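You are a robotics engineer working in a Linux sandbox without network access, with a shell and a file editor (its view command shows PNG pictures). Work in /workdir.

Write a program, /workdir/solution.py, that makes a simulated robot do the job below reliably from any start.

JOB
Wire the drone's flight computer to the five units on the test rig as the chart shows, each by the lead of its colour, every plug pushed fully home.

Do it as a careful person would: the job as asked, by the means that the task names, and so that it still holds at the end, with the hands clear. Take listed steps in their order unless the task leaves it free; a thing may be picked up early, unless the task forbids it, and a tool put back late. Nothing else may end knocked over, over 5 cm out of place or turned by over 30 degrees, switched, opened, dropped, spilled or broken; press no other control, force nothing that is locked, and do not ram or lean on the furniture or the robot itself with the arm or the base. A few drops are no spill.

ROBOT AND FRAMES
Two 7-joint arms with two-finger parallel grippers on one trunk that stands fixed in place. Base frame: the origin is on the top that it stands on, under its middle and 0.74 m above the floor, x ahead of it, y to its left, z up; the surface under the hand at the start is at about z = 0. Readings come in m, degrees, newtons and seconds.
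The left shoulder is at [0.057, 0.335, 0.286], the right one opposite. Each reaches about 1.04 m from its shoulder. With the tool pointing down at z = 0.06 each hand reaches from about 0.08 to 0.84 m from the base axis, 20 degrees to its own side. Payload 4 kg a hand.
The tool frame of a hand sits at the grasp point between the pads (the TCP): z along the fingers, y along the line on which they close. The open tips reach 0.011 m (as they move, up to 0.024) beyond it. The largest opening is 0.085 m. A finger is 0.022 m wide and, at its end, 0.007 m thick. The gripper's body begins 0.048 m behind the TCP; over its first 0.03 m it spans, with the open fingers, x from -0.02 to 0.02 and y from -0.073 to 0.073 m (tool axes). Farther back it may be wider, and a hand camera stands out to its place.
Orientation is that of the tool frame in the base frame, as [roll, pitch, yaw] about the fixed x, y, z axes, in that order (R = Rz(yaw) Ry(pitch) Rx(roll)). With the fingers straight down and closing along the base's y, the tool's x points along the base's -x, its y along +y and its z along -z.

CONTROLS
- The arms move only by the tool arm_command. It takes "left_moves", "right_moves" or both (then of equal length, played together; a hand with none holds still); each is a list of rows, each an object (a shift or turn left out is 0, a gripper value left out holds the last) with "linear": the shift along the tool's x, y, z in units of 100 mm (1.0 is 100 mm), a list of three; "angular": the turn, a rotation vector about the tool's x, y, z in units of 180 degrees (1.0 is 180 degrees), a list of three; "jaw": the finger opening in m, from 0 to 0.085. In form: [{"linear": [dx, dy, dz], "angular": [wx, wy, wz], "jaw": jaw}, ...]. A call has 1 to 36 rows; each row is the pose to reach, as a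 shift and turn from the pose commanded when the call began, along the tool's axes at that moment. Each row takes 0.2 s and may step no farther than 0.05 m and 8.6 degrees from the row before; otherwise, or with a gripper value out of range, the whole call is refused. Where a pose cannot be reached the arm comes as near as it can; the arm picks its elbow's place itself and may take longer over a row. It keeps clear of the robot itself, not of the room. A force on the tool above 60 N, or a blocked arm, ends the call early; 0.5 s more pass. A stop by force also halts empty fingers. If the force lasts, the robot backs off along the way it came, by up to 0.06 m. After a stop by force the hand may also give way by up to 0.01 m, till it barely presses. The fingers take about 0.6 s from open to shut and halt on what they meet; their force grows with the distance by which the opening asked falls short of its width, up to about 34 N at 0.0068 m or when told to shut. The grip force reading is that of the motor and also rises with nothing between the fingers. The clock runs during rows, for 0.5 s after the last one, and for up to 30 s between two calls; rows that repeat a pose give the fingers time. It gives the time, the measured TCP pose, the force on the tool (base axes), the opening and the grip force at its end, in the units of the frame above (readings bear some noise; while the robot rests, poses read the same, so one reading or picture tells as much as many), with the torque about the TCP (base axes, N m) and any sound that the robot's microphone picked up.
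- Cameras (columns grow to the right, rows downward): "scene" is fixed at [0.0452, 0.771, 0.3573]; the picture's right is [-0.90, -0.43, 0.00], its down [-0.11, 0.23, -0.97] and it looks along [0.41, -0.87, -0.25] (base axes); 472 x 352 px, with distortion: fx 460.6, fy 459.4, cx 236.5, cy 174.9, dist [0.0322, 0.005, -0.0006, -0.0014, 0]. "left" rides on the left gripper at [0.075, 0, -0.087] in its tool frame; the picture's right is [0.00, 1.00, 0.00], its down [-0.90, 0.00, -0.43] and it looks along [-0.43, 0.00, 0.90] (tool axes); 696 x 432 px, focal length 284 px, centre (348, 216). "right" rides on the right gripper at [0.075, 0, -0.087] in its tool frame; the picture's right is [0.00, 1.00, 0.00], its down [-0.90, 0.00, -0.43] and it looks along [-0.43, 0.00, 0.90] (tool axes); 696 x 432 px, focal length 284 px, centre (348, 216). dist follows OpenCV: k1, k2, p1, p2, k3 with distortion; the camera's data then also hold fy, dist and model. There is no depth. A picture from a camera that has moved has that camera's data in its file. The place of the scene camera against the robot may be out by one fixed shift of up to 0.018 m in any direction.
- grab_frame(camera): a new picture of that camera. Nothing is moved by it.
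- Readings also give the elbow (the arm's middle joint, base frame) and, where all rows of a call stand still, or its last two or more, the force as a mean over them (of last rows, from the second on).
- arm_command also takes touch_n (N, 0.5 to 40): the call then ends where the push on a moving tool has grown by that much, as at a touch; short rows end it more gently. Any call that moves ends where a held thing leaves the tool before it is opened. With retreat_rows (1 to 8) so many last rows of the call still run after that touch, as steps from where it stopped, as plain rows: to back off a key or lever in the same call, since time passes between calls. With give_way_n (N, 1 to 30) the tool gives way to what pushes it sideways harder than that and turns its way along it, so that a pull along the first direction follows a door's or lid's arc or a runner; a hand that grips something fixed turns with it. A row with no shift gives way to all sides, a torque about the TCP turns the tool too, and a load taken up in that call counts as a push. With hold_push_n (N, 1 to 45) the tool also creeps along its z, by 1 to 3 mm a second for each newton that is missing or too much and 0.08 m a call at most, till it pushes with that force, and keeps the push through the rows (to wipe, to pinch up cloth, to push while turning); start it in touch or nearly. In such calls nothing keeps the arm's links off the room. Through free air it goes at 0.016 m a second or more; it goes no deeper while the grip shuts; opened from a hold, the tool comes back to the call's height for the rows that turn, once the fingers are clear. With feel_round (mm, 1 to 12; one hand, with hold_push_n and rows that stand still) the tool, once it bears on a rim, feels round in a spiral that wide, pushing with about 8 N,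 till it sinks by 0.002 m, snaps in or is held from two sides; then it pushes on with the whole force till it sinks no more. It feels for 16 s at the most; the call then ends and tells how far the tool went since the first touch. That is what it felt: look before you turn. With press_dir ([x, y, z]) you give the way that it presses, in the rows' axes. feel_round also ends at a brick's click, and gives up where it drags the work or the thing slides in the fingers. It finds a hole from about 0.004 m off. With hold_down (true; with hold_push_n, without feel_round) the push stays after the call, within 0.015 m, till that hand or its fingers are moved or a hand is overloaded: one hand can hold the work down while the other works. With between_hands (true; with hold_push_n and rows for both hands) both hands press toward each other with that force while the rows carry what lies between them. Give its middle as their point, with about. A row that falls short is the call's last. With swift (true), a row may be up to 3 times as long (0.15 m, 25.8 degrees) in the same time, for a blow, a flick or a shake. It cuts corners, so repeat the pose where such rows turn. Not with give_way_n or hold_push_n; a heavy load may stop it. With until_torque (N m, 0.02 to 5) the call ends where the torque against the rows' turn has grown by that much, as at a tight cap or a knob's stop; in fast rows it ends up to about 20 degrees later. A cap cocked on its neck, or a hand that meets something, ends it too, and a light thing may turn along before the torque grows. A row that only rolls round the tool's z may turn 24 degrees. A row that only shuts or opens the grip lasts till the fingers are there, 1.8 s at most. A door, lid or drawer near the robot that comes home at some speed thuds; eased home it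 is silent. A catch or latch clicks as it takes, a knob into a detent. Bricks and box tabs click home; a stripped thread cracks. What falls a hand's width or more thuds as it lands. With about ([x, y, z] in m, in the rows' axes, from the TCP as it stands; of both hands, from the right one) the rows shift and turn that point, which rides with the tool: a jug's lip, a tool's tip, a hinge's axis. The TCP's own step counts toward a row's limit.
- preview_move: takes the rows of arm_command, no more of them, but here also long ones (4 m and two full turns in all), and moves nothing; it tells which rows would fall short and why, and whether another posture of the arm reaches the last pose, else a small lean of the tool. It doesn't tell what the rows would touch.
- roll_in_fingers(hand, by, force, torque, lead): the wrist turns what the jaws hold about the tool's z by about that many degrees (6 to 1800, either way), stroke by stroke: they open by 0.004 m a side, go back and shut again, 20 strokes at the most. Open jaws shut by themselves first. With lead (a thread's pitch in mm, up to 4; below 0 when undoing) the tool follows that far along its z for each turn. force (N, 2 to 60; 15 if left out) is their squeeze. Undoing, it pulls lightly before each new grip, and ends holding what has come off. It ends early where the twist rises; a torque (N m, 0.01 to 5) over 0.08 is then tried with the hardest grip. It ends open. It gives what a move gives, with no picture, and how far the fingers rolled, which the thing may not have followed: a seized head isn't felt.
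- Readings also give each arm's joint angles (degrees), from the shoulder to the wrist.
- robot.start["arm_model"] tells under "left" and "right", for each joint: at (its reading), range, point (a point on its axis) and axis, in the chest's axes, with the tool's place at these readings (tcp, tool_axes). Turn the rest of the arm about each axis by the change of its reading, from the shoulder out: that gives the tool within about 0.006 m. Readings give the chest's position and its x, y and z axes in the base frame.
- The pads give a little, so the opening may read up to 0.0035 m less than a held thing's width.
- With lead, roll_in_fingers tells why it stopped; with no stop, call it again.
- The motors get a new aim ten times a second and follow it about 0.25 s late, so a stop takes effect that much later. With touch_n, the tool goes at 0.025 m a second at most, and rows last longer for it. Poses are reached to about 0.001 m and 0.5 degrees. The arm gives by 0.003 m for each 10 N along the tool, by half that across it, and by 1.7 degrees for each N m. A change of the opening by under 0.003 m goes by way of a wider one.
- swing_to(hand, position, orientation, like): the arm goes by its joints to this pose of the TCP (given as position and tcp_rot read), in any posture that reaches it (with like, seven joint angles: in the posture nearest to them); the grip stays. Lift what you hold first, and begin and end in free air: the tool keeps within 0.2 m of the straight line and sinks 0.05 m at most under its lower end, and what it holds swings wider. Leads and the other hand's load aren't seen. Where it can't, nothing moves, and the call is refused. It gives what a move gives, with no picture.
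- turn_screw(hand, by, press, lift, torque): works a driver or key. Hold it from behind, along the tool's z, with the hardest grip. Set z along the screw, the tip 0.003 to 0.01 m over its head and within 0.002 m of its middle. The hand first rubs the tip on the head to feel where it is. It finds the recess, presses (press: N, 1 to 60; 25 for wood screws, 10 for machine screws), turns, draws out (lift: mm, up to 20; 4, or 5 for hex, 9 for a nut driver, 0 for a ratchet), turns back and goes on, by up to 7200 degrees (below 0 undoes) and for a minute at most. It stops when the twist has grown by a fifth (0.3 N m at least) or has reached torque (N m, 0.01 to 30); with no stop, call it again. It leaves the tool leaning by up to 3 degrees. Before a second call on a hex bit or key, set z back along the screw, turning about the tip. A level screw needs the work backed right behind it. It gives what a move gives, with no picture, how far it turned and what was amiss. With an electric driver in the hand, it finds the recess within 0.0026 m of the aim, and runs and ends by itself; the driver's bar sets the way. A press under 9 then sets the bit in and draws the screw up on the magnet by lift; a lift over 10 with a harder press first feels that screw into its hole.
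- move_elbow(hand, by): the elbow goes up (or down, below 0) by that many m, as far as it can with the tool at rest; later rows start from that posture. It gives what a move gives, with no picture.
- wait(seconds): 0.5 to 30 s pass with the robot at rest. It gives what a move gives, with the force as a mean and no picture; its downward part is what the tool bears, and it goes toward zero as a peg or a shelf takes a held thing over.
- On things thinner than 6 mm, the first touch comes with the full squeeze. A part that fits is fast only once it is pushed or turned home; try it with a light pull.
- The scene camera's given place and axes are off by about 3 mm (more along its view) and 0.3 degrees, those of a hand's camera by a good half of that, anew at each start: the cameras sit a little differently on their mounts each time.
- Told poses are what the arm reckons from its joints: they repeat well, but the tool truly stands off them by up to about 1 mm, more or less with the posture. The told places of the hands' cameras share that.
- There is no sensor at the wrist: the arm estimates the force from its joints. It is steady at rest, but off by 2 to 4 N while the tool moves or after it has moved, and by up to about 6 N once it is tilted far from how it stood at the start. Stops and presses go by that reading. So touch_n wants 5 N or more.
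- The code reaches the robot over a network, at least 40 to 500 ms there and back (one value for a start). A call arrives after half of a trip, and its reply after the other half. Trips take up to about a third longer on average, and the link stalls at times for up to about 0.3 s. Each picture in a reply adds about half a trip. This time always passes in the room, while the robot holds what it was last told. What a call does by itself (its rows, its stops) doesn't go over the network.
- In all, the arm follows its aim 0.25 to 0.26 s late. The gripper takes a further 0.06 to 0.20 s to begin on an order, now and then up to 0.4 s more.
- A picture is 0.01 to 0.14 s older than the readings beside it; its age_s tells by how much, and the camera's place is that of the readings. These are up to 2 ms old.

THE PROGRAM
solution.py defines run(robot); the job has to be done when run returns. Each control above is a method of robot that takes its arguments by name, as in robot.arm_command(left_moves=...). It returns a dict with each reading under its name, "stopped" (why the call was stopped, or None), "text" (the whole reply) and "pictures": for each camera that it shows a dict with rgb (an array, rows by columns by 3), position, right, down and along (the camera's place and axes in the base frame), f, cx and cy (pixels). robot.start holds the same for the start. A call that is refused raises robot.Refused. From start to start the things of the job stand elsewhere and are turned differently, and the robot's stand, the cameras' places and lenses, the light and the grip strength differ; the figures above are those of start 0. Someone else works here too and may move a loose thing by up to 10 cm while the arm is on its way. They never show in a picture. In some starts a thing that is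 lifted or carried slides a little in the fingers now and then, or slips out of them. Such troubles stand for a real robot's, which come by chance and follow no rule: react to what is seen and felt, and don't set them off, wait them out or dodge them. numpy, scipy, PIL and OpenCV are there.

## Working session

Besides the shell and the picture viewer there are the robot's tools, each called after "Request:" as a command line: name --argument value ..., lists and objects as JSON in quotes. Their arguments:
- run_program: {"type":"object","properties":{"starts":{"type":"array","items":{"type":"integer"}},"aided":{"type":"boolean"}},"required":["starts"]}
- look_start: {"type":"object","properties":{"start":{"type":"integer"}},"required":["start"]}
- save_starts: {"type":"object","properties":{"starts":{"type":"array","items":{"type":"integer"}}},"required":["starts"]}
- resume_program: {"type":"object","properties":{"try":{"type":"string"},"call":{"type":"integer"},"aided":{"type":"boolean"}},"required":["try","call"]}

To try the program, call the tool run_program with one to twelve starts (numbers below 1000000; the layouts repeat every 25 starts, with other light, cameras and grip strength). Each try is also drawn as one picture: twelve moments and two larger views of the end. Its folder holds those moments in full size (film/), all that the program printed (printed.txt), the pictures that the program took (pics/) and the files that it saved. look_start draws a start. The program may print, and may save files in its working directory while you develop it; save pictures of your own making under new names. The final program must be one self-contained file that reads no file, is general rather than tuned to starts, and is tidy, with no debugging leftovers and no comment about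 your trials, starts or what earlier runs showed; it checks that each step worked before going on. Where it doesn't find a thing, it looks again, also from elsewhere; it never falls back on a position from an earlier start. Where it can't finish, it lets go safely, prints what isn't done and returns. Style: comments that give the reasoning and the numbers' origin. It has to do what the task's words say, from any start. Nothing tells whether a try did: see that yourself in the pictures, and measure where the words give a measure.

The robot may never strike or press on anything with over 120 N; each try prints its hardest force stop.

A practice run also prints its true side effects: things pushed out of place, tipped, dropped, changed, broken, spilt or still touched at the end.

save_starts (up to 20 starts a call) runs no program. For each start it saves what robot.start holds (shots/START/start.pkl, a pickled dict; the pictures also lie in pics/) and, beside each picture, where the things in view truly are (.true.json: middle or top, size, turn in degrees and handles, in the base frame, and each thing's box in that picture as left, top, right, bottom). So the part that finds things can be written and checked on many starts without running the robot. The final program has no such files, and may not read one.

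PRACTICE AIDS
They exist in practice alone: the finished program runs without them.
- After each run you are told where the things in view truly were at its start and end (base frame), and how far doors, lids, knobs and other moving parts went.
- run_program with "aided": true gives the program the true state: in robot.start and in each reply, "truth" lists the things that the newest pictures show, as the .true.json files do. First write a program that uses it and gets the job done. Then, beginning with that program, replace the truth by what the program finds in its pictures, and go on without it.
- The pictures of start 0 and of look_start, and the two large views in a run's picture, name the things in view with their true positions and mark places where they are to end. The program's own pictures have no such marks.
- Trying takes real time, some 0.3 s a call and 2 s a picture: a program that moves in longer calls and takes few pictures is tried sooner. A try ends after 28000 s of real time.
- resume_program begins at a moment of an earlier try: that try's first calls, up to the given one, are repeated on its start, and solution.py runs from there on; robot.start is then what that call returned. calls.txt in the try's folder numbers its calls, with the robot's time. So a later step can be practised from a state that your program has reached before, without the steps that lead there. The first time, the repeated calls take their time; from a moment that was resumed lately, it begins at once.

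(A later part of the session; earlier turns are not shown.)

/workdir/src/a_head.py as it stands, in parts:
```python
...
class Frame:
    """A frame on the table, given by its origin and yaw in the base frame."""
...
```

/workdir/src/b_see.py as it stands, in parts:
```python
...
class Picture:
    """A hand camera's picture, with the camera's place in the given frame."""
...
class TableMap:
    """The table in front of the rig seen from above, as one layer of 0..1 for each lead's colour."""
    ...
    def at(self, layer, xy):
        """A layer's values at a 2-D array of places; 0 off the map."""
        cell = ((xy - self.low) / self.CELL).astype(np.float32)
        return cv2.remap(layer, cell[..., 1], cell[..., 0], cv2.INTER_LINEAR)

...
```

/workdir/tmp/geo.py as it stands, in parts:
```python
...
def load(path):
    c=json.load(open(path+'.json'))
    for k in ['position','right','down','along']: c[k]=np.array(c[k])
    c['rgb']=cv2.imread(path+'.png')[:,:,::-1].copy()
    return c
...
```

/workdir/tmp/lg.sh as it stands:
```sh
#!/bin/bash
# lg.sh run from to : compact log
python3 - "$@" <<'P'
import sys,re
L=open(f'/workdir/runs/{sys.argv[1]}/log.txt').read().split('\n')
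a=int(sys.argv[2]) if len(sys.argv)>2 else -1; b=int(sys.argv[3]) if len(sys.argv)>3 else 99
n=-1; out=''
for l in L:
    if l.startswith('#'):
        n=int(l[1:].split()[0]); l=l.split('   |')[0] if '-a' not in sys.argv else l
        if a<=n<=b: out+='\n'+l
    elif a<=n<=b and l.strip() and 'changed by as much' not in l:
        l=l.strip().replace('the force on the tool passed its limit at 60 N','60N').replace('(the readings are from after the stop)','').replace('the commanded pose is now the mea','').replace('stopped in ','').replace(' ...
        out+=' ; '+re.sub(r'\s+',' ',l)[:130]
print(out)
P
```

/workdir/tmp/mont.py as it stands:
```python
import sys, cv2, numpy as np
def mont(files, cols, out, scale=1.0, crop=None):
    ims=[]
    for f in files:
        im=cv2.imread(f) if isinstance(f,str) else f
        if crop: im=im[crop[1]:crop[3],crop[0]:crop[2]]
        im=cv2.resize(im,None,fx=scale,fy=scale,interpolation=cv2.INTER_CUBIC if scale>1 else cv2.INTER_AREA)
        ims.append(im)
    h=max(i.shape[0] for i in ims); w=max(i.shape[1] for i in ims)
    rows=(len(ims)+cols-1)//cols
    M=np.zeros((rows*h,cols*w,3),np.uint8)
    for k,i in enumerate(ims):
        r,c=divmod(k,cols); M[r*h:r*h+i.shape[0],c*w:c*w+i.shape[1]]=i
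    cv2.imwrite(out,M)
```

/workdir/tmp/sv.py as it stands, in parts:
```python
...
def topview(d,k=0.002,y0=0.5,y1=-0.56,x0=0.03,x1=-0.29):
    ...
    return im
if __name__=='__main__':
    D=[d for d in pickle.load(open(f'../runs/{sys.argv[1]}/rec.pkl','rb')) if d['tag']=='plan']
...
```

Request:
run_program --starts '[118,119,121,122,123,124,133]' --aided true

```text
start 118: the program ran to its end; ended at 636 s after 410 calls; force stops 0; side effects: none; picture: runs/018_start118/film.png
truly, at the start (base frame, m): blue lead middle [0.222, 0.168, 0.003]; blue plug middle [0.34, 0.158, 0.005], turned -109.0 degrees; blue plug middle [0.322, 0.105, 0.005], turned -109.0 degrees; white lead middle [0.235, -0.271, 0.003]; white plug middle [0.341, -0.219, 0.005], turned -78.0 degrees; white plug middle [0.352, -0.274, 0.005], turned -78.0 degrees; green lead middle [0.221, 0.275, 0.002]; green plug middle [0.336, 0.297, 0.005], turned -93.0 degrees; green plug middle [0.332, 0.241, 0.005], turned -93.0 degrees; yellow lead middle [0.302, -0.006, 0.003]; yellow plug middle [0.421, -0.005, 0.007], turned -103.0 degrees; yellow plug middle [0.409, -0.059, 0.007], turned -103.0 degrees; red lead middle [0.172, -0.01, 0.004]; red plug middle [0.29, -0.018, 0.007], turned -107.0 degrees; red plug middle [0.272, -0.071, 0.006], turned -108.0 degrees; wiring chart middle [0.667, -0.046, 0.133], turned -90.0 degrees
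truly, at the end (base frame, m): blue lead middle [0.334, 0.17, 0.02]; blue plug middle [0.434, 0.28, 0.037], turned -90.0 degrees; blue plug middle [0.434, 0.059, 0.036], turned -92.0 degrees; white lead middle [0.324, 0.089, 0.02]; white plug middle [0.434, 0.15, 0.037], turned -90.0 degrees; white plug middle [0.434, 0.024, 0.036], turned -90.0 degrees; green lead middle [0.328, -0.093, 0.019]; green plug middle [0.434, -0.01, 0.037], turned -90.0 degrees; green plug middle [0.434, -0.175, 0.036], turned -90.0 degrees; yellow lead middle [0.337, -0.157, 0.019]; yellow plug middle [0.437, -0.044, 0.036], turned -90.0 degrees; yellow plug middle [0.437, -0.27, 0.036], turned -90.0 degrees; red lead middle [0.36, -0.222, 0.026]; red plug middle [0.434, -0.365, 0.037], turned -91.0 degrees; red plug middle [0.434, -0.078, 0.037], turned -90.0 degrees; wiring chart middle [0.667, -0.046, 0.133], turned -90.0 degrees
truly, parts that move: stapler arm turns from 0 (shut) to 9 (open) degrees: -0 at the start, -0 to -0 on the way, -0 at the end
cycles 19 t 634.9

start 119: the program ran to its end; ended at 510 s after 369 calls; force stops 0; side effects: none; picture: runs/018_start119/film.png
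truly, at the start (base frame, m): blue lead middle [0.276, 0.082, 0.003]; blue plug middle [0.386, 0.123, 0.005], turned -84.0 degrees; blue plug middle [0.393, 0.067, 0.005], turned -84.0 degrees; white lead middle [0.152, -0.235, 0.003]; white plug middle [0.269, -0.217, 0.005], turned -95.0 degrees; green lead middle [0.312, 0.246, 0.002]; green plug middle [0.418, 0.295, 0.005], turned -79.0 degrees; green plug middle [0.429, 0.241, 0.005], turned -79.0 degrees; yellow lead middle [0.237, -0.057, 0.003]; yellow plug middle [0.356, -0.046, 0.007], turned -98.0 degrees; yellow plug middle [0.348, -0.102, 0.007], turned -98.0 degrees; red lead middle [0.306, -0.148, 0.003]; red plug middle [0.417, -0.103, 0.006], turned -93.0 degrees; red plug middle [0.414, -0.159, 0.006], turned -93.0 degrees; wiring chart middle [0.651, -0.092, 0.133], turned -91.0 degrees
truly, at the end (base frame, m): blue lead middle [0.334, 0.17, 0.02]; blue plug middle [0.434, 0.28, 0.037], turned -90.0 degrees; blue plug middle [0.434, 0.058, 0.036], turned -92.0 degrees; white lead middle [0.324, 0.089, 0.019]; white plug middle [0.434, 0.15, 0.036], turned -90.0 degrees; white plug middle [0.434, 0.024, 0.036], turned -90.0 degrees; green lead middle [0.328, -0.093, 0.019]; green plug middle [0.434, -0.011, 0.036], turned -88.0 degrees; green plug middle [0.434, -0.175, 0.036], turned -90.0 degrees; yellow lead middle [0.337, -0.157, 0.019]; yellow plug middle [0.437, -0.044, 0.036], turned -91.0 degrees; yellow plug middle [0.437, -0.27, 0.037], turned -90.0 degrees; red lead middle [0.354, -0.227, 0.02]; red plug middle [0.434, -0.078, 0.036], turned -90.0 degrees; red plug middle [0.434, -0.365, 0.037], turned -90.0 degrees; wiring chart middle [0.651, -0.092, 0.133], turned -91.0 degrees
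truly, parts that move: stapler arm turns from 0 (shut) to 9 (open) degrees: -0 at the start, -0 to -0 on the way, -0 at the end
cycles 16 t 509.4

start 121: the program ran to its end; ended at 375 s after 244 calls; force stops 0; side effects: none; picture: runs/018_start121/film.png
truly, at the start (base frame, m): blue lead middle [0.227, 0.201, 0.003]; blue plug middle [0.338, 0.239, 0.005], turned -85.0 degrees; blue plug middle [0.344, 0.183, 0.005], turned -85.0 degrees; white lead middle [0.284, -0.161, 0.004]; white plug middle [0.403, -0.191, 0.005], turned -117.0 degrees; white plug middle [0.367, -0.239, 0.005], turned -114.0 degrees; green lead middle [0.236, 0.305, 0.002]; green plug middle [0.344, 0.349, 0.005], turned -82.0 degrees; green plug middle [0.352, 0.293, 0.005], turned -82.0 degrees; yellow lead middle [0.23, 0.116, 0.003]; yellow plug middle [0.349, 0.104, 0.007], turned -109.0 degrees; yellow plug middle [0.331, 0.051, 0.007], turned -109.0 degrees; red lead middle [0.266, -0.132, 0.003]; red plug middle [0.374, -0.083, 0.006], turned -80.0 degrees; red plug middle [0.384, -0.138, 0.006], turned -80.0 degrees; wiring chart middle [0.651, 0.012, 0.133], turned -90.0 degrees
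truly, at the end (base frame, m): blue lead middle [0.227, 0.201, 0.003]; blue plug middle [0.338, 0.239, 0.005], turned -85.0 degrees; blue plug middle [0.344, 0.183, 0.005], turned -85.0 degrees; white lead middle [0.3, -0.258, 0.004]; white plug middle [0.412, -0.189, 0.005], turned -98.0 degrees; white plug middle [0.368, -0.408, 0.005], turned -148.0 degrees; green lead middle [0.236, 0.305, 0.002]; green plug middle [0.344, 0.349, 0.005], turned -82.0 degrees; green plug middle [0.352, 0.293, 0.005], turned -82.0 degrees; yellow lead middle [0.23, 0.116, 0.003]; yellow plug middle [0.349, 0.104, 0.007], turned -109.0 degrees; yellow plug middle [0.331, 0.051, 0.007], turned -109.0 degrees; red lead middle [0.304, -0.096, 0.011]; red plug middle [0.434, -0.028, 0.036], turned -90.0 degrees; red plug middle [0.386, -0.172, 0.006], turned -76.0 degrees; wiring chart middle [0.651, 0.012, 0.133], turned -90.0 degrees
truly, parts that move: stapler arm turns from 0 (shut) to 9 (open) degrees: -0 at the start, -0 to -0 on the way, -0 at the end
Not done: the red lead is not plugged into POWER.
Not done: the yellow lead is not plugged into LAN.
Not done: the yellow lead is not plugged into LIDAR.
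Not done: the blue lead is not plugged into USB 1.
Not done: the blue lead is not plugged into CAMERA.
Not done: the white lead is not plugged into USB 2.
Not done: the white lead is not plugged into RADIO.
Not done: the green lead is not plugged into USB-C.
Not done: the green lead is not plugged into PILOT.
cycles 31 t 375.1

start 122: the program ran to its end; ended at 477 s after 341 calls; force stops 0; side effects: none; picture: runs/018_start122/film.png
truly, at the start (base frame, m): blue lead middle [0.302, 0.293, 0.003]; blue plug middle [0.418, 0.27, 0.005], turned -115.0 degrees; blue plug middle [0.394, 0.219, 0.005], turned -115.0 degrees; white lead middle [0.292, -0.116, 0.003]; white plug middle [0.408, -0.145, 0.005], turned -120.0 degrees; white plug middle [0.379, -0.193, 0.005], turned -120.0 degrees; green lead middle [0.235, 0.388, 0.002]; green plug middle [0.351, 0.376, 0.005], turned -110.0 degrees; green plug middle [0.332, 0.323, 0.005], turned -110.0 degrees; yellow lead middle [0.271, 0.131, 0.003]; yellow plug middle [0.39, 0.134, 0.007], turned -102.0 degrees; yellow plug middle [0.379, 0.079, 0.007], turned -102.0 degrees; red lead middle [0.172, -0.027, 0.003]; red plug middle [0.289, -0.011, 0.006], turned -96.0 degrees; red plug middle [0.283, -0.067, 0.006], turned -96.0 degrees; wiring chart middle [0.655, 0.031, 0.133], turned -88.0 degrees
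truly, at the end (base frame, m): blue lead middle [0.335, 0.22, 0.02]; blue plug middle [0.434, 0.33, 0.037], turned -90.0 degrees; blue plug middle [0.434, 0.108, 0.036], turned -91.0 degrees; white lead middle [0.324, 0.135, 0.019]; white plug middle [0.434, 0.2, 0.037], turned -90.0 degrees; white plug middle [0.434, 0.074, 0.036], turned -90.0 degrees; green lead middle [0.328, -0.043, 0.02]; green plug middle [0.434, 0.04, 0.037], turned -90.0 degrees; green plug middle [0.434, -0.125, 0.036], turned -90.0 degrees; yellow lead middle [0.336, -0.107, 0.02]; yellow plug middle [0.437, 0.006, 0.037], turned -90.0 degrees; yellow plug middle [0.437, -0.22, 0.036], turned -90.0 degrees; red lead middle [0.352, -0.171, 0.02]; red plug middle [0.434, -0.028, 0.037], turned -89.0 degrees; red plug middle [0.434, -0.315, 0.037], turned -90.0 degrees; wiring chart middle [0.655, 0.031, 0.133], turned -88.0 degrees
truly, parts that move: stapler arm turns from 0 (shut) to 9 (open) degrees: -0 at the start, -0 to -0 on the way, -0 at the end
cycles 14 t 476.1

start 123: the program ran to its end; ended at 388 s after 234 calls; force stops 0; side effects: none; picture: runs/018_start123/film.png
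truly, at the start (base frame, m): blue lead middle [0.212, 0.102, 0.003]; blue plug middle [0.327, 0.104, 0.005], turned -100.0 degrees; blue plug middle [0.322, 0.062, 0.005], turned -99.0 degrees; white lead middle [0.293, -0.248, 0.003]; white plug middle [0.406, -0.282, 0.005], turned -121.0 degrees; white plug middle [0.377, -0.33, 0.005], turned -121.0 degrees; green lead middle [0.187, 0.203, 0.002]; green plug middle [0.271, 0.284, 0.005], turned -59.0 degrees; green plug middle [0.299, 0.236, 0.005], turned -59.0 degrees; yellow lead middle [0.291, -0.013, 0.004]; yellow plug middle [0.402, 0.027, 0.007], turned -84.0 degrees; yellow plug middle [0.411, -0.025, 0.007], turned -85.0 degrees; red lead middle [0.27, -0.06, 0.004]; red plug middle [0.386, -0.076, 0.006], turned -113.0 degrees; red plug middle [0.367, -0.129, 0.006], turned -113.0 degrees; wiring chart middle [0.653, -0.003, 0.133], turned -91.0 degrees
truly, at the end (base frame, m): blue lead middle [0.212, 0.102, 0.003]; blue plug middle [0.327, 0.104, 0.005], turned -100.0 degrees; blue plug middle [0.322, 0.062, 0.005], turned -99.0 degrees; white lead middle [0.266, -0.413, 0.003]; white plug middle [0.384, -0.412, 0.005], turned -97.0 degrees; white plug middle [0.367, -0.473, 0.005], turned -113.0 degrees; green lead middle [0.187, 0.203, 0.002]; green plug middle [0.271, 0.284, 0.005], turned -59.0 degrees; green plug middle [0.299, 0.236, 0.005], turned -59.0 degrees; yellow lead middle [0.342, -0.114, 0.026]; yellow plug middle [0.437, -0.044, 0.036], turned 90.0 degrees; yellow plug middle [0.41, -0.096, 0.017], turned 68.0 degrees; red lead middle [0.352, -0.219, 0.019]; red plug middle [0.434, -0.078, 0.036], turned -90.0 degrees; red plug middle [0.434, -0.364, 0.036], turned -91.0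 degrees; wiring chart middle [0.653, -0.003, 0.133], turned -91.0 degrees
truly, parts that move: stapler arm turns from 0 (shut) to 9 (open) degrees: -0 at the start, -0 to -0 on the way, -0 at the end
Not done: the yellow lead is not plugged into LIDAR.
Not done: the blue lead is not plugged into USB 1.
Not done: the blue lead is not plugged into CAMERA.
Not done: the white lead is not plugged into USB 2.
Not done: the white lead is not plugged into RADIO.
Not done: the green lead is not plugged into USB-C.
Not done: the green lead is not plugged into PILOT.
cycles 6 t 387.4

start 124: the program ran to its end; ended at 547 s after 372 calls; force stops 0; side effects: none; picture: runs/018_start124/film.png
truly, at the start (base frame, m): blue lead middle [0.309, 0.059, 0.003]; blue plug middle [0.427, 0.052, 0.005], turned -107.0 degrees; blue plug middle [0.411, -0.002, 0.005], turned -107.0 degrees; white lead middle [0.263, -0.373, 0.003]; white plug middle [0.375, -0.337, 0.005], turned -86.0 degrees; white plug middle [0.379, -0.393, 0.005], turned -86.0 degrees; green lead middle [0.259, 0.267, 0.002]; green plug middle [0.369, 0.228, 0.005], turned -124.0 degrees; green plug middle [0.338, 0.181, 0.005], turned -124.0 degrees; yellow lead middle [0.265, -0.141, 0.004]; yellow plug middle [0.385, -0.115, 0.007], turned -91.0 degrees; yellow plug middle [0.377, -0.168, 0.007], turned -89.0 degrees; red lead middle [0.276, -0.213, 0.004]; red plug middle [0.39, -0.23, 0.006], turned -111.0 degrees; red plug middle [0.374, -0.283, 0.006], turned -112.0 degrees; wiring chart middle [0.649, -0.118, 0.133], turned -90.0 degrees
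truly, at the end (base frame, m): blue lead middle [0.335, 0.069, 0.021]; blue plug middle [0.434, 0.18, 0.037], turned -90.0 degrees; blue plug middle [0.434, -0.042, 0.037], turned -90.0 degrees; white lead middle [0.324, -0.012, 0.02]; white plug middle [0.434, 0.05, 0.037], turned -90.0 degrees; white plug middle [0.434, -0.076, 0.036], turned -89.0 degrees; green lead middle [0.328, -0.193, 0.02]; green plug middle [0.434, -0.11, 0.036], turned -90.0 degrees; green plug middle [0.434, -0.275, 0.036], turned -90.0 degrees; yellow lead middle [0.358, -0.258, 0.025]; yellow plug middle [0.437, -0.37, 0.036], turned -90.0 degrees; yellow plug middle [0.437, -0.144, 0.037], turned -90.0 degrees; red lead middle [0.353, -0.321, 0.018]; red plug middle [0.434, -0.178, 0.036], turned -90.0 degrees; red plug middle [0.434, -0.465, 0.036], turned -90.0 degrees; wiring chart middle [0.649, -0.118, 0.133], turned -90.0 degrees
truly, parts that move: stapler arm turns from 0 (shut) to 9 (open) degrees: -0 at the start, -0 to -0 on the way, -0 at the end
cycles 17 t 546.9

start 133: the program crashed; ended at 2239 s after 2260 calls; force stops 0; side effects: rig white lead b is still touched; rig white lead is still touched; picture: runs/018_start133/film.png
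truly, at the start (base frame, m): blue lead middle [0.286, 0.053, 0.003]; blue plug middle [0.378, 0.126, 0.005], turned -65.0 degrees; blue plug middle [0.402, 0.075, 0.005], turned -65.0 degrees; white lead middle [0.143, -0.239, 0.003]; white plug middle [0.26, -0.228, 0.005], turned -99.0 degrees; white plug middle [0.251, -0.284, 0.005], turned -99.0 degrees; green lead middle [0.224, 0.274, 0.002]; green plug middle [0.34, 0.265, 0.005], turned -109.0 degrees; green plug middle [0.322, 0.212, 0.005], turned -109.0 degrees; yellow lead middle [0.265, -0.112, 0.003]; yellow plug middle [0.343, -0.022, 0.007], turned -54.0 degrees; yellow plug middle [0.376, -0.067, 0.007], turned -54.0 degrees; red lead middle [0.235, -0.221, 0.004]; red plug middle [0.329, -0.153, 0.006], turned -67.0 degrees; red plug middle [0.351, -0.205, 0.006], turned -67.0 degrees; wiring chart middle [0.657, 0.04, 0.133], turned -88.0 degrees
truly, at the end (base frame, m): blue lead middle [0.335, 0.17, 0.021]; blue plug middle [0.434, 0.28, 0.037], turned -90.0 degrees; white lead middle [0.258, -0.256, 0.023]; white plug middle [0.161, -0.285, 0.01], turned 134.0 degrees; white plug middle [0.168, -0.29, 0.054], turned 143.0 degrees; green lead middle [0.257, 0.341, 0.002]; green plug middle [0.368, 0.387, 0.005], turned -75.0 degrees; green plug middle [0.369, 0.325, 0.005], turned -87.0 degrees; yellow lead middle [0.336, -0.157, 0.02]; yellow plug middle [0.437, -0.044, 0.037], turned -90.0 degrees; yellow plug middle [0.437, -0.27, 0.037], turned -90.0 degrees; red lead middle [0.35, -0.222, 0.02]; red plug middle [0.434, -0.079, 0.036], turned -88.0 degrees; red plug middle [0.434, -0.365, 0.036], turned -91.0 degrees
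truly, parts that move: stapler arm turns from 0 (shut) to 9 (open) degrees: -0 at the start, -0 to -0 on the way, -0 at the end
STATE['job']; job.body.move({a:[lookout(a,VIEWS[0])] for a in job.body.arms})
                            ~~~~~~~~~~~~~^^^^^^^^^^^^^^^^^^^^^^^^^^^^^^^^^^^^^^^^^^^^^^^^^^
  File "solution.py", line 524, in move
    return bool(rest) and self.move(dict(zip(ways, np.swapaxes(rest, 0, 1))), jaws, step)
                          ~~~~~~~~~^^^^^^^^^^^^^^^^^^^^^^^^^^^^^^^^^^^^^^^^^^^^^^^^^^^^^^
  File "solution.py", line 524, in move
    return bool(rest) and self.move(dict(zip(ways, np.swapaxes(rest, 0, 1))), jaws, step)
                          ~~~~~~~~~^^^^^^^^^^^^^^^^^^^^^^^^^^^^^^^^^^^^^^^^^^^^^^^^^^^^^^
  File "solution.py", line 524, in move
    return bool(rest) and self.move(dict(zip(ways, np.swapaxes(rest, 0, 1))), jaws, step)
                          ~~~~~~~~~^^^^^^^^^^^^^^^^^^^^^^^^^^^^^^^^^^^^^^^^^^^^^^^^^^^^^^
  [Previous line repeated 983 more times]
  File "solution.py", line 510, in move
    reply = self.robot.arm_command(**moves, **options)
  File "solution.py", line 1260, in g
    r=f(**k); STATE['calls']+=1
    ~~~~~~~~~^^^^^^^^^^^^^^^^^^^^^^^^^^^^^^^^^^^^^^^^^^^^^^^^^^^^^^^^^^^^^^^^^^^^^^^^^^^^^^^^^^^^
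    for chunk in iterable:
                 ^^^^^^^^
    yield from _iterencode_dict(o, _current_indent_level)
    yield from chunks
    yield from chunks
    yield from chunks
    yield from chunks
    yield buf + _floatstr(value)
                ~~~~~~~~~^^^^^^^
RecursionError: maximum recursion depth exceeded
```

```bash
cd /workdir; F='s/ ; J [^;]*//g; s/ ; ! c[0-9]* the [a-z]*: [^;]*//g; s/ 0.005\]/]/g'; echo 121; tmp/lg.sh 018_start121 0 5 | sed "$F" | cut -c1-420; echo 123; tmp/lg.sh 018_start123 0 8 | sed "$F" | cut -c1-900; cd tmp;  python3 - <<'E'
import sys; sys.argv=['']; from sv import *
ims=[]
for r,idx in(('018_start121',range(4)),('018_start123',range(8))):
    D=[d for d in pickle.load(open(f'../runs/{r}/rec.pkl','rb')) if d['tag']=='plan']
    for i in idx:
        if i<len(D): im=topview(D[i],k=0.0016,y0=0.15,y1=-0.5,x1=-0.26); cv2.putText(im,f'{r[-3:]}:{i}',(3,im.shape[0]-4),0,0.5,(255,255,255)); ims.append(im)
mont(ims,4,'m1.png')
E
```

```text
121

#0 t=11 c6 r(-76,-123,13|93) -> DC IN r[0 0] h0.095 ; close [r(-74,-124,8|96)] ; grip 0.012; shutT[ 6.8 -0.5 1.2]t90y0 ; socket -0.6 -1.2 -0.3 0.92; pushT[6.5 0.5 1.1]t90y0; push 0 11 True
#1 t=34 c24 w(-83,-279,-26|84) -> w(-80,-463,-20|100) r[0 0] h0.095 ; close [w(-82,-278,-26|99)] ; grip 0.0171; shutT[ 6.6 -0.1 -0.5]t90y1 ; laidT[ 6.7 -0.3 -0.1]t90y1
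#2 t=52 c38 w(-78,-439,-51|86) -> w(-80,-463,-20|100) r[0 0] h0.095 ; close [w(-76,-434,-51|100)] ; grip 0.0168; shutT[ 7.3 0.3 -1.2]t90y0 ; laidT[ 7.5 0. -0.7]t90y0
#3 t=70 c52 w(-74,-434,-50|88) -> w(-80,-463,-20|100) r[0 0] h0.095 ; close [w(-74,-430,-50|100)] ; grip 0.0171; shutT[ 7.1 0.2 -0.3]t90y-1 ; laidT[ 6.2 0. -0.6]t90y-1
#4 t=86 c66 w(-39,-229,-8|87) -> w(-65,-400,-40|100) r[0 0] h0.2 ; close [w(-38,-229,-9|96)] ; crowded 29 ; landed on something [-0.0001 0.0003 0.0065 0.2014 0.1 0.2 ]
#5 t=96 c73 w(-38,-229,-7|89) -> w(-65,-400,-40|100) r[0 0] h0.2 ; draw out w(-55,-170,30|100) 0.1235 w(-215,-246,0|100) 0
123

#0 t=9 c6 r(-63,-67,-20|94) -> DC IN r[0 0] h0.2 ; close [r(-61,-65,-23|98)] ; grip 0.012; shutT[3.5 0. 1. ]t90y0 ; socket 2.4 -0.2 -1.3 0.97; pushT[3.6 0.6 0.9]t93y0; push 0 15.4 True
#1 t=34 c24 w(-72,-322,-31|82) -> w(-80,-463,-20|100) r[0 0] h0.095 ; close [w(-71,-320,-30|99)] ; grip 0.0172; shutT[ 4.7 0.2 -0.7]t90y0 ; laidT[ 4.9 0. -0.2]t90y0
#2 t=53 c38 w(-39,-278,9|91) -> w(-65,-400,0|100) r[0 0] h0.095 ; close [w(-39,-277,12|100)] ; grip 0.0172; shutT[ 5.8 -0.7 0.5]t90y-1 ; laidT[ 6.2 -0.6 0.8]t90y0
#3 t=72 c52 r(-74,-132,-17|98) -> POWER r[0 0] h0.095 ; close [r(-72,-131,-20|98)] ; grip 0.012; shutT[4.3 0.4 1.1]t90y1 ; socket 1.4 -0.8 -1.3 0.92; pushT[ 4.1 -0.2 0.8]t90y0; push 0 12.9 True
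#4 t=97 c70 y(-21,-6,41|93) -> y(-140,-8,0|100) r[-20 12] h0.095 ; close [y(-19,-6,45|94)]
#5 t=106 c75 y(-21,-6,41|94) -> y(-140,-8,0|100) r[-20 12] h0.095 ; draw out y(-20,-7,40|100) 0.0368 y(-140,-8,0|100) 23 ; grip 0.0024; ! c88 heard: thud
#6 t=125 c90 y(-71,9,74|99) -> LAN l[0 0] h0.095 ; close [y(-68,14,76|95)] ; grip 0.0152; shutT[ 5.2 -0.2 1.1]t91y-1 ; socket 2.2 2 1.1 0.91; pushT[4.8 0.1 0.9]t91y0; push 0 18.3 True ; draw out y(-44,-43,40|100) 0.03631 y(-65,20,0|100) 0 ; draw out y(-46,-46,40|100) 0.0368 y(-65,20,0|100) 0 ; draw out y(-45,-43,40|100) 0.03732 y(-65,20,0|100) 0 ; draw out y(-44,-40,40|100) 0.03691 y(-65,20,0|100) 0 ; draw out y(-45,-43,40|100) 0.03754 y(-65,20,0|100) 0 ; draw out y(-44,-41,40|100) 0.03691 y(-65,20,0|100) 0 ; draw out y(-40,-37,40|100) 0.03619 y(-65,20,0|100) 0 ; draw out y(-44,-41,40|100) 0.03691 y(-65,20,0|100) 0 ; draw out y(-44,-42,40|100) 0.03619 y(-65,20,0|100) 0 ; draw out y(-45,-43,40|100) 0.03766 y(-65,20,0|100) 0 ; draw out y(-49,-38,50|100) 0.03605 y(-65,20,0|100) 0 ; draw out y(-42,-40,40|100) 0.03609 y(-65,20,0|100) 0 ; draw out y(-50,-39,50|100) 0.0372 y(-65,20,0|100) 0 ; d
```

View /workdir/tmp/m1.png

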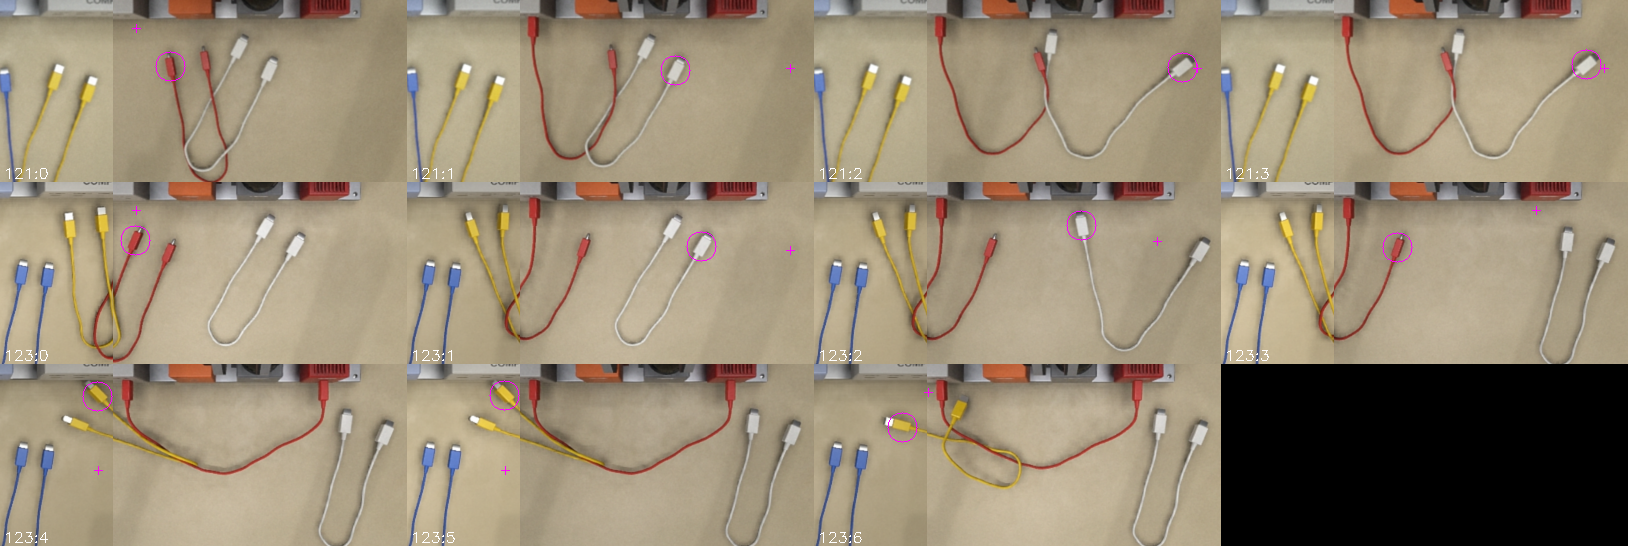

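```bash
cd /workdir/tmp; cat > first.py <<'E'
import sys,glob,re,os; sys.argv=['']
from sv import *
def firsts():
    R={}
    for f in sorted(glob.glob('../runs/01[12578]_start*/rec.pkl')):
        s=int(re.search(r'start(\d+)',f)[1])
        D=[d for d in pickle.load(open(f,'rb')) if d['tag']=='plan']
        if D: R[s%25]=D[0]
    return R
if __name__=='__main__':
    R=firsts(); pickle.dump(R,open('firsts.pkl','wb')); ims=[]
    for s in sorted(R):
        im=topview(R[s],k=0.002,y0=0.40,y1=-0.40,x0=0.01,x1=-0.28); cv2.putText(im,str(s),(3,14),0,0.5,(0,0,0),2); ims.append(im)
    mont(ims,4,'m1.png'); print(sorted(R))
E
python3 first.py
```

```text
[0, 1, 2, 3, 4, 5, 6, 7, 8, 9, 10, 11, 12, 13, 14, 15, 16, 17, 18, 19, 20, 21, 22, 23, 24]
```

View /workdir/tmp/m1.png

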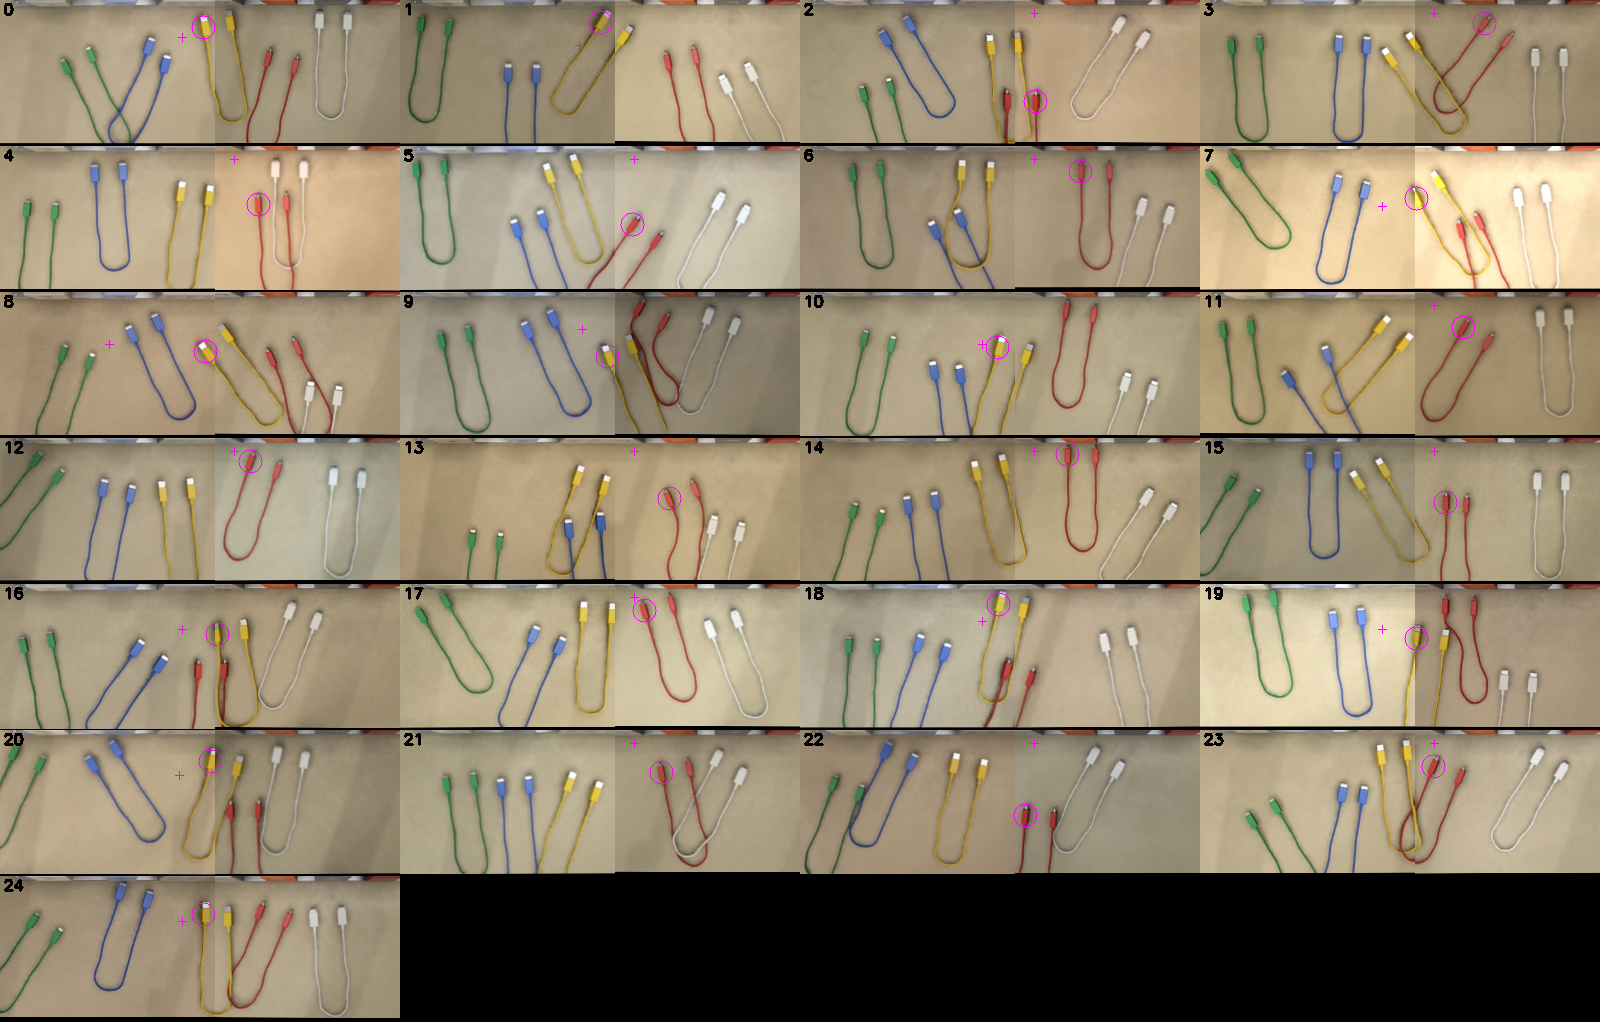

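```bash
cd /workdir/tmp; python3 - <<'E'
import sys; sys.argv=['']
from sv import *
R=pickle.load(open('firsts.pkl','rb')); ims=[]
for s,yc,cam in((3,-0.06,1),(4,-0.165,1),(6,0.11,0),(7,-0.14,1),(8,-0.2,1),(11,0.11,0),(13,0.04,0),(16,-0.06,1),(18,0.0,1),(21,-0.16,1),(23,-0.01,1),(24,-0.06,1)):
    d=dict(R[s]); d['pics']=[d['pics'][cam]]; d['move']=None
    im=topview(d,k=0.0005,y0=yc+0.066,y1=yc-0.066,x0=-0.08,x1=-0.28); cv2.putText(im,str(s),(3,14),0,0.5,(0,0,0),2); ims.append(im)
mont(ims,6,'m1.png')
E
```

```text
(no output)
```

View /workdir/tmp/m1.png

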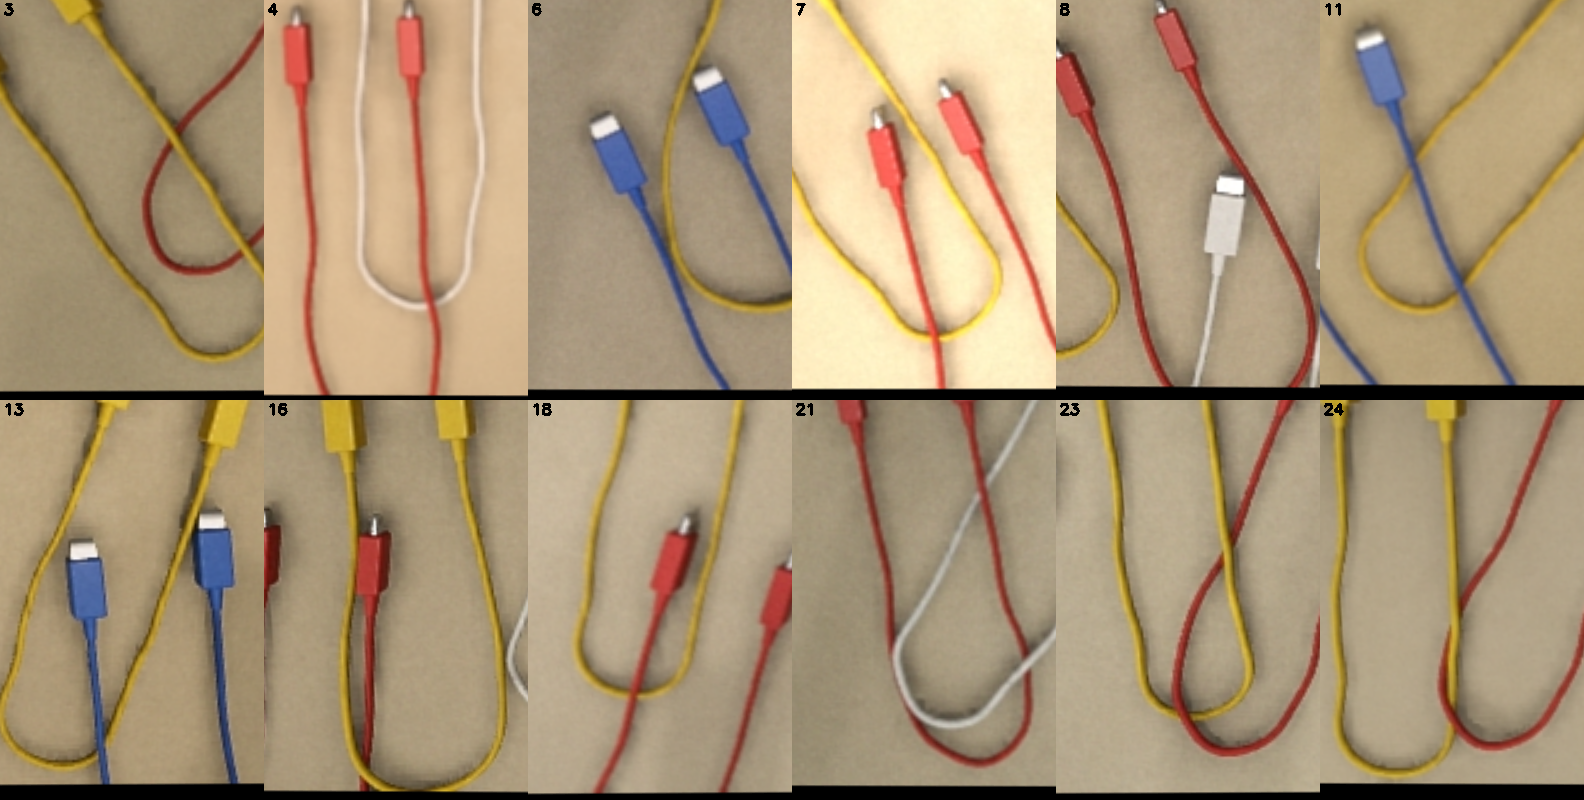

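```bash
cd /workdir/tmp; cat > cr.py <<'E'
import sys; sys.argv=sys.argv[:1]+sys.argv[1:]
from sv import *
from itertools import combinations
from scipy.spatial import cKDTree
def maps_of(d):
    F=Frame(); F.origin,F.axes=d['frame']; out=[]
    for c in d['pics']:
        p=Picture(c,F); y=p.place[1]; s=1 if y>-0.03 else -1
        lo,hi=sorted(y+s*np.array([-0.26,0.38]))
        out.append(TableMap(p,(p.place[0]-0.25,lo),(0.03,hi),d['seated']))
    return out
def crossings(self):
    found=[]
    for lower,layer in self.layers.items():
        count,labels,stats,_=cv2.connectedComponentsWithStats((layer>0.6).astype(np.uint8))
        pieces=[np.argwhere(labels==k) for k in range(1,count) if stats[k,cv2.CC_STAT_AREA]>=20]
        for one,two in combinations(pieces,2):
            distance,index=cKDTree(one).query(two)
            if distance.min()>25: continue
            near=distance<distance.min()+1
            a,b=one[index[near]],two[near]
            gap=self.low+self.CELL*(a[:,None]+np.array([0.35,0.5,0.65])[:,None]*(b-a)[:,None])
            share={c:float(self.at(l,gap).mean()) for c,l in self.layers.items()}
            upper=max((c for c in share if c!=lower),key=share.get)
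            if share[upper]>0.05: found.append((upper,lower,gap.mean((0,1)),share[upper],share[lower],distance.min()))
    return found
if __name__=='__main__':
    R=pickle.load(open('firsts.pkl','rb'))
    for s in sorted(R):
        out=[]
        for k,t in enumerate(maps_of(R[s])):
            out+=[f"{'LR'[k]}:{u[0]}/{l[0]}({xy[0]*1e3:.0f},{xy[1]*1e3:.0f}) {a:.2f} {b:.2f} d{d:.0f}" for u,l,xy,a,b,d in crossings(t)]
        if out: print(s,' | '.join(out))
E
python3 cr.py
```

```text
0 L:b/g(-215,162) 0.97 0.00 d8
2 L:r/y(-271,-13) 0.70 0.00 d6
3 L:y/r(-145,-75) 1.00 0.00 d9 | R:y/r(-204,-117) 0.99 0.00 d8 | R:y/r(-148,-81) 1.00 0.00 d9
4 R:r/w(-230,-184) 0.51 0.00 d12
6 L:y/b(-227,37) 0.89 0.00 d8
7 R:y/r(-140,-137) 0.35 0.00 d25 | R:r/y(-250,-146) 0.05 0.00 d5
11 L:b/y(-224,106) 0.90 0.00 d10 | L:b/y(-162,129) 0.74 0.00 d12
13 L:b/y(-253,56) 0.88 0.00 d9
16 L:y/r(-265,-43) 1.00 0.00 d13
18 L:r/y(-227,9) 0.68 0.00 d6 | R:r/y(-227,13) 0.07 0.00 d5
21 R:w/r(-212,-211) 0.88 0.00 d8 | R:r/w(-124,-189) 0.88 0.00 d11
23 L:y/r(-144,-25) 1.00 0.00 d12 | L:r/y(-234,-5) 0.16 0.00 d5 | R:y/r(-155,-29) 1.00 0.00 d11 | R:r/y(-237,-8) 0.76 0.00 d6
24 L:y/r(-182,-65) 1.00 0.00 d16 | L:r/y(-229,-60) 0.72 0.00 d6 | R:y/r(-196,-60) 0.95 0.00 d24 | R:r/y(-237,-60) 0.76 0.00 d8
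```

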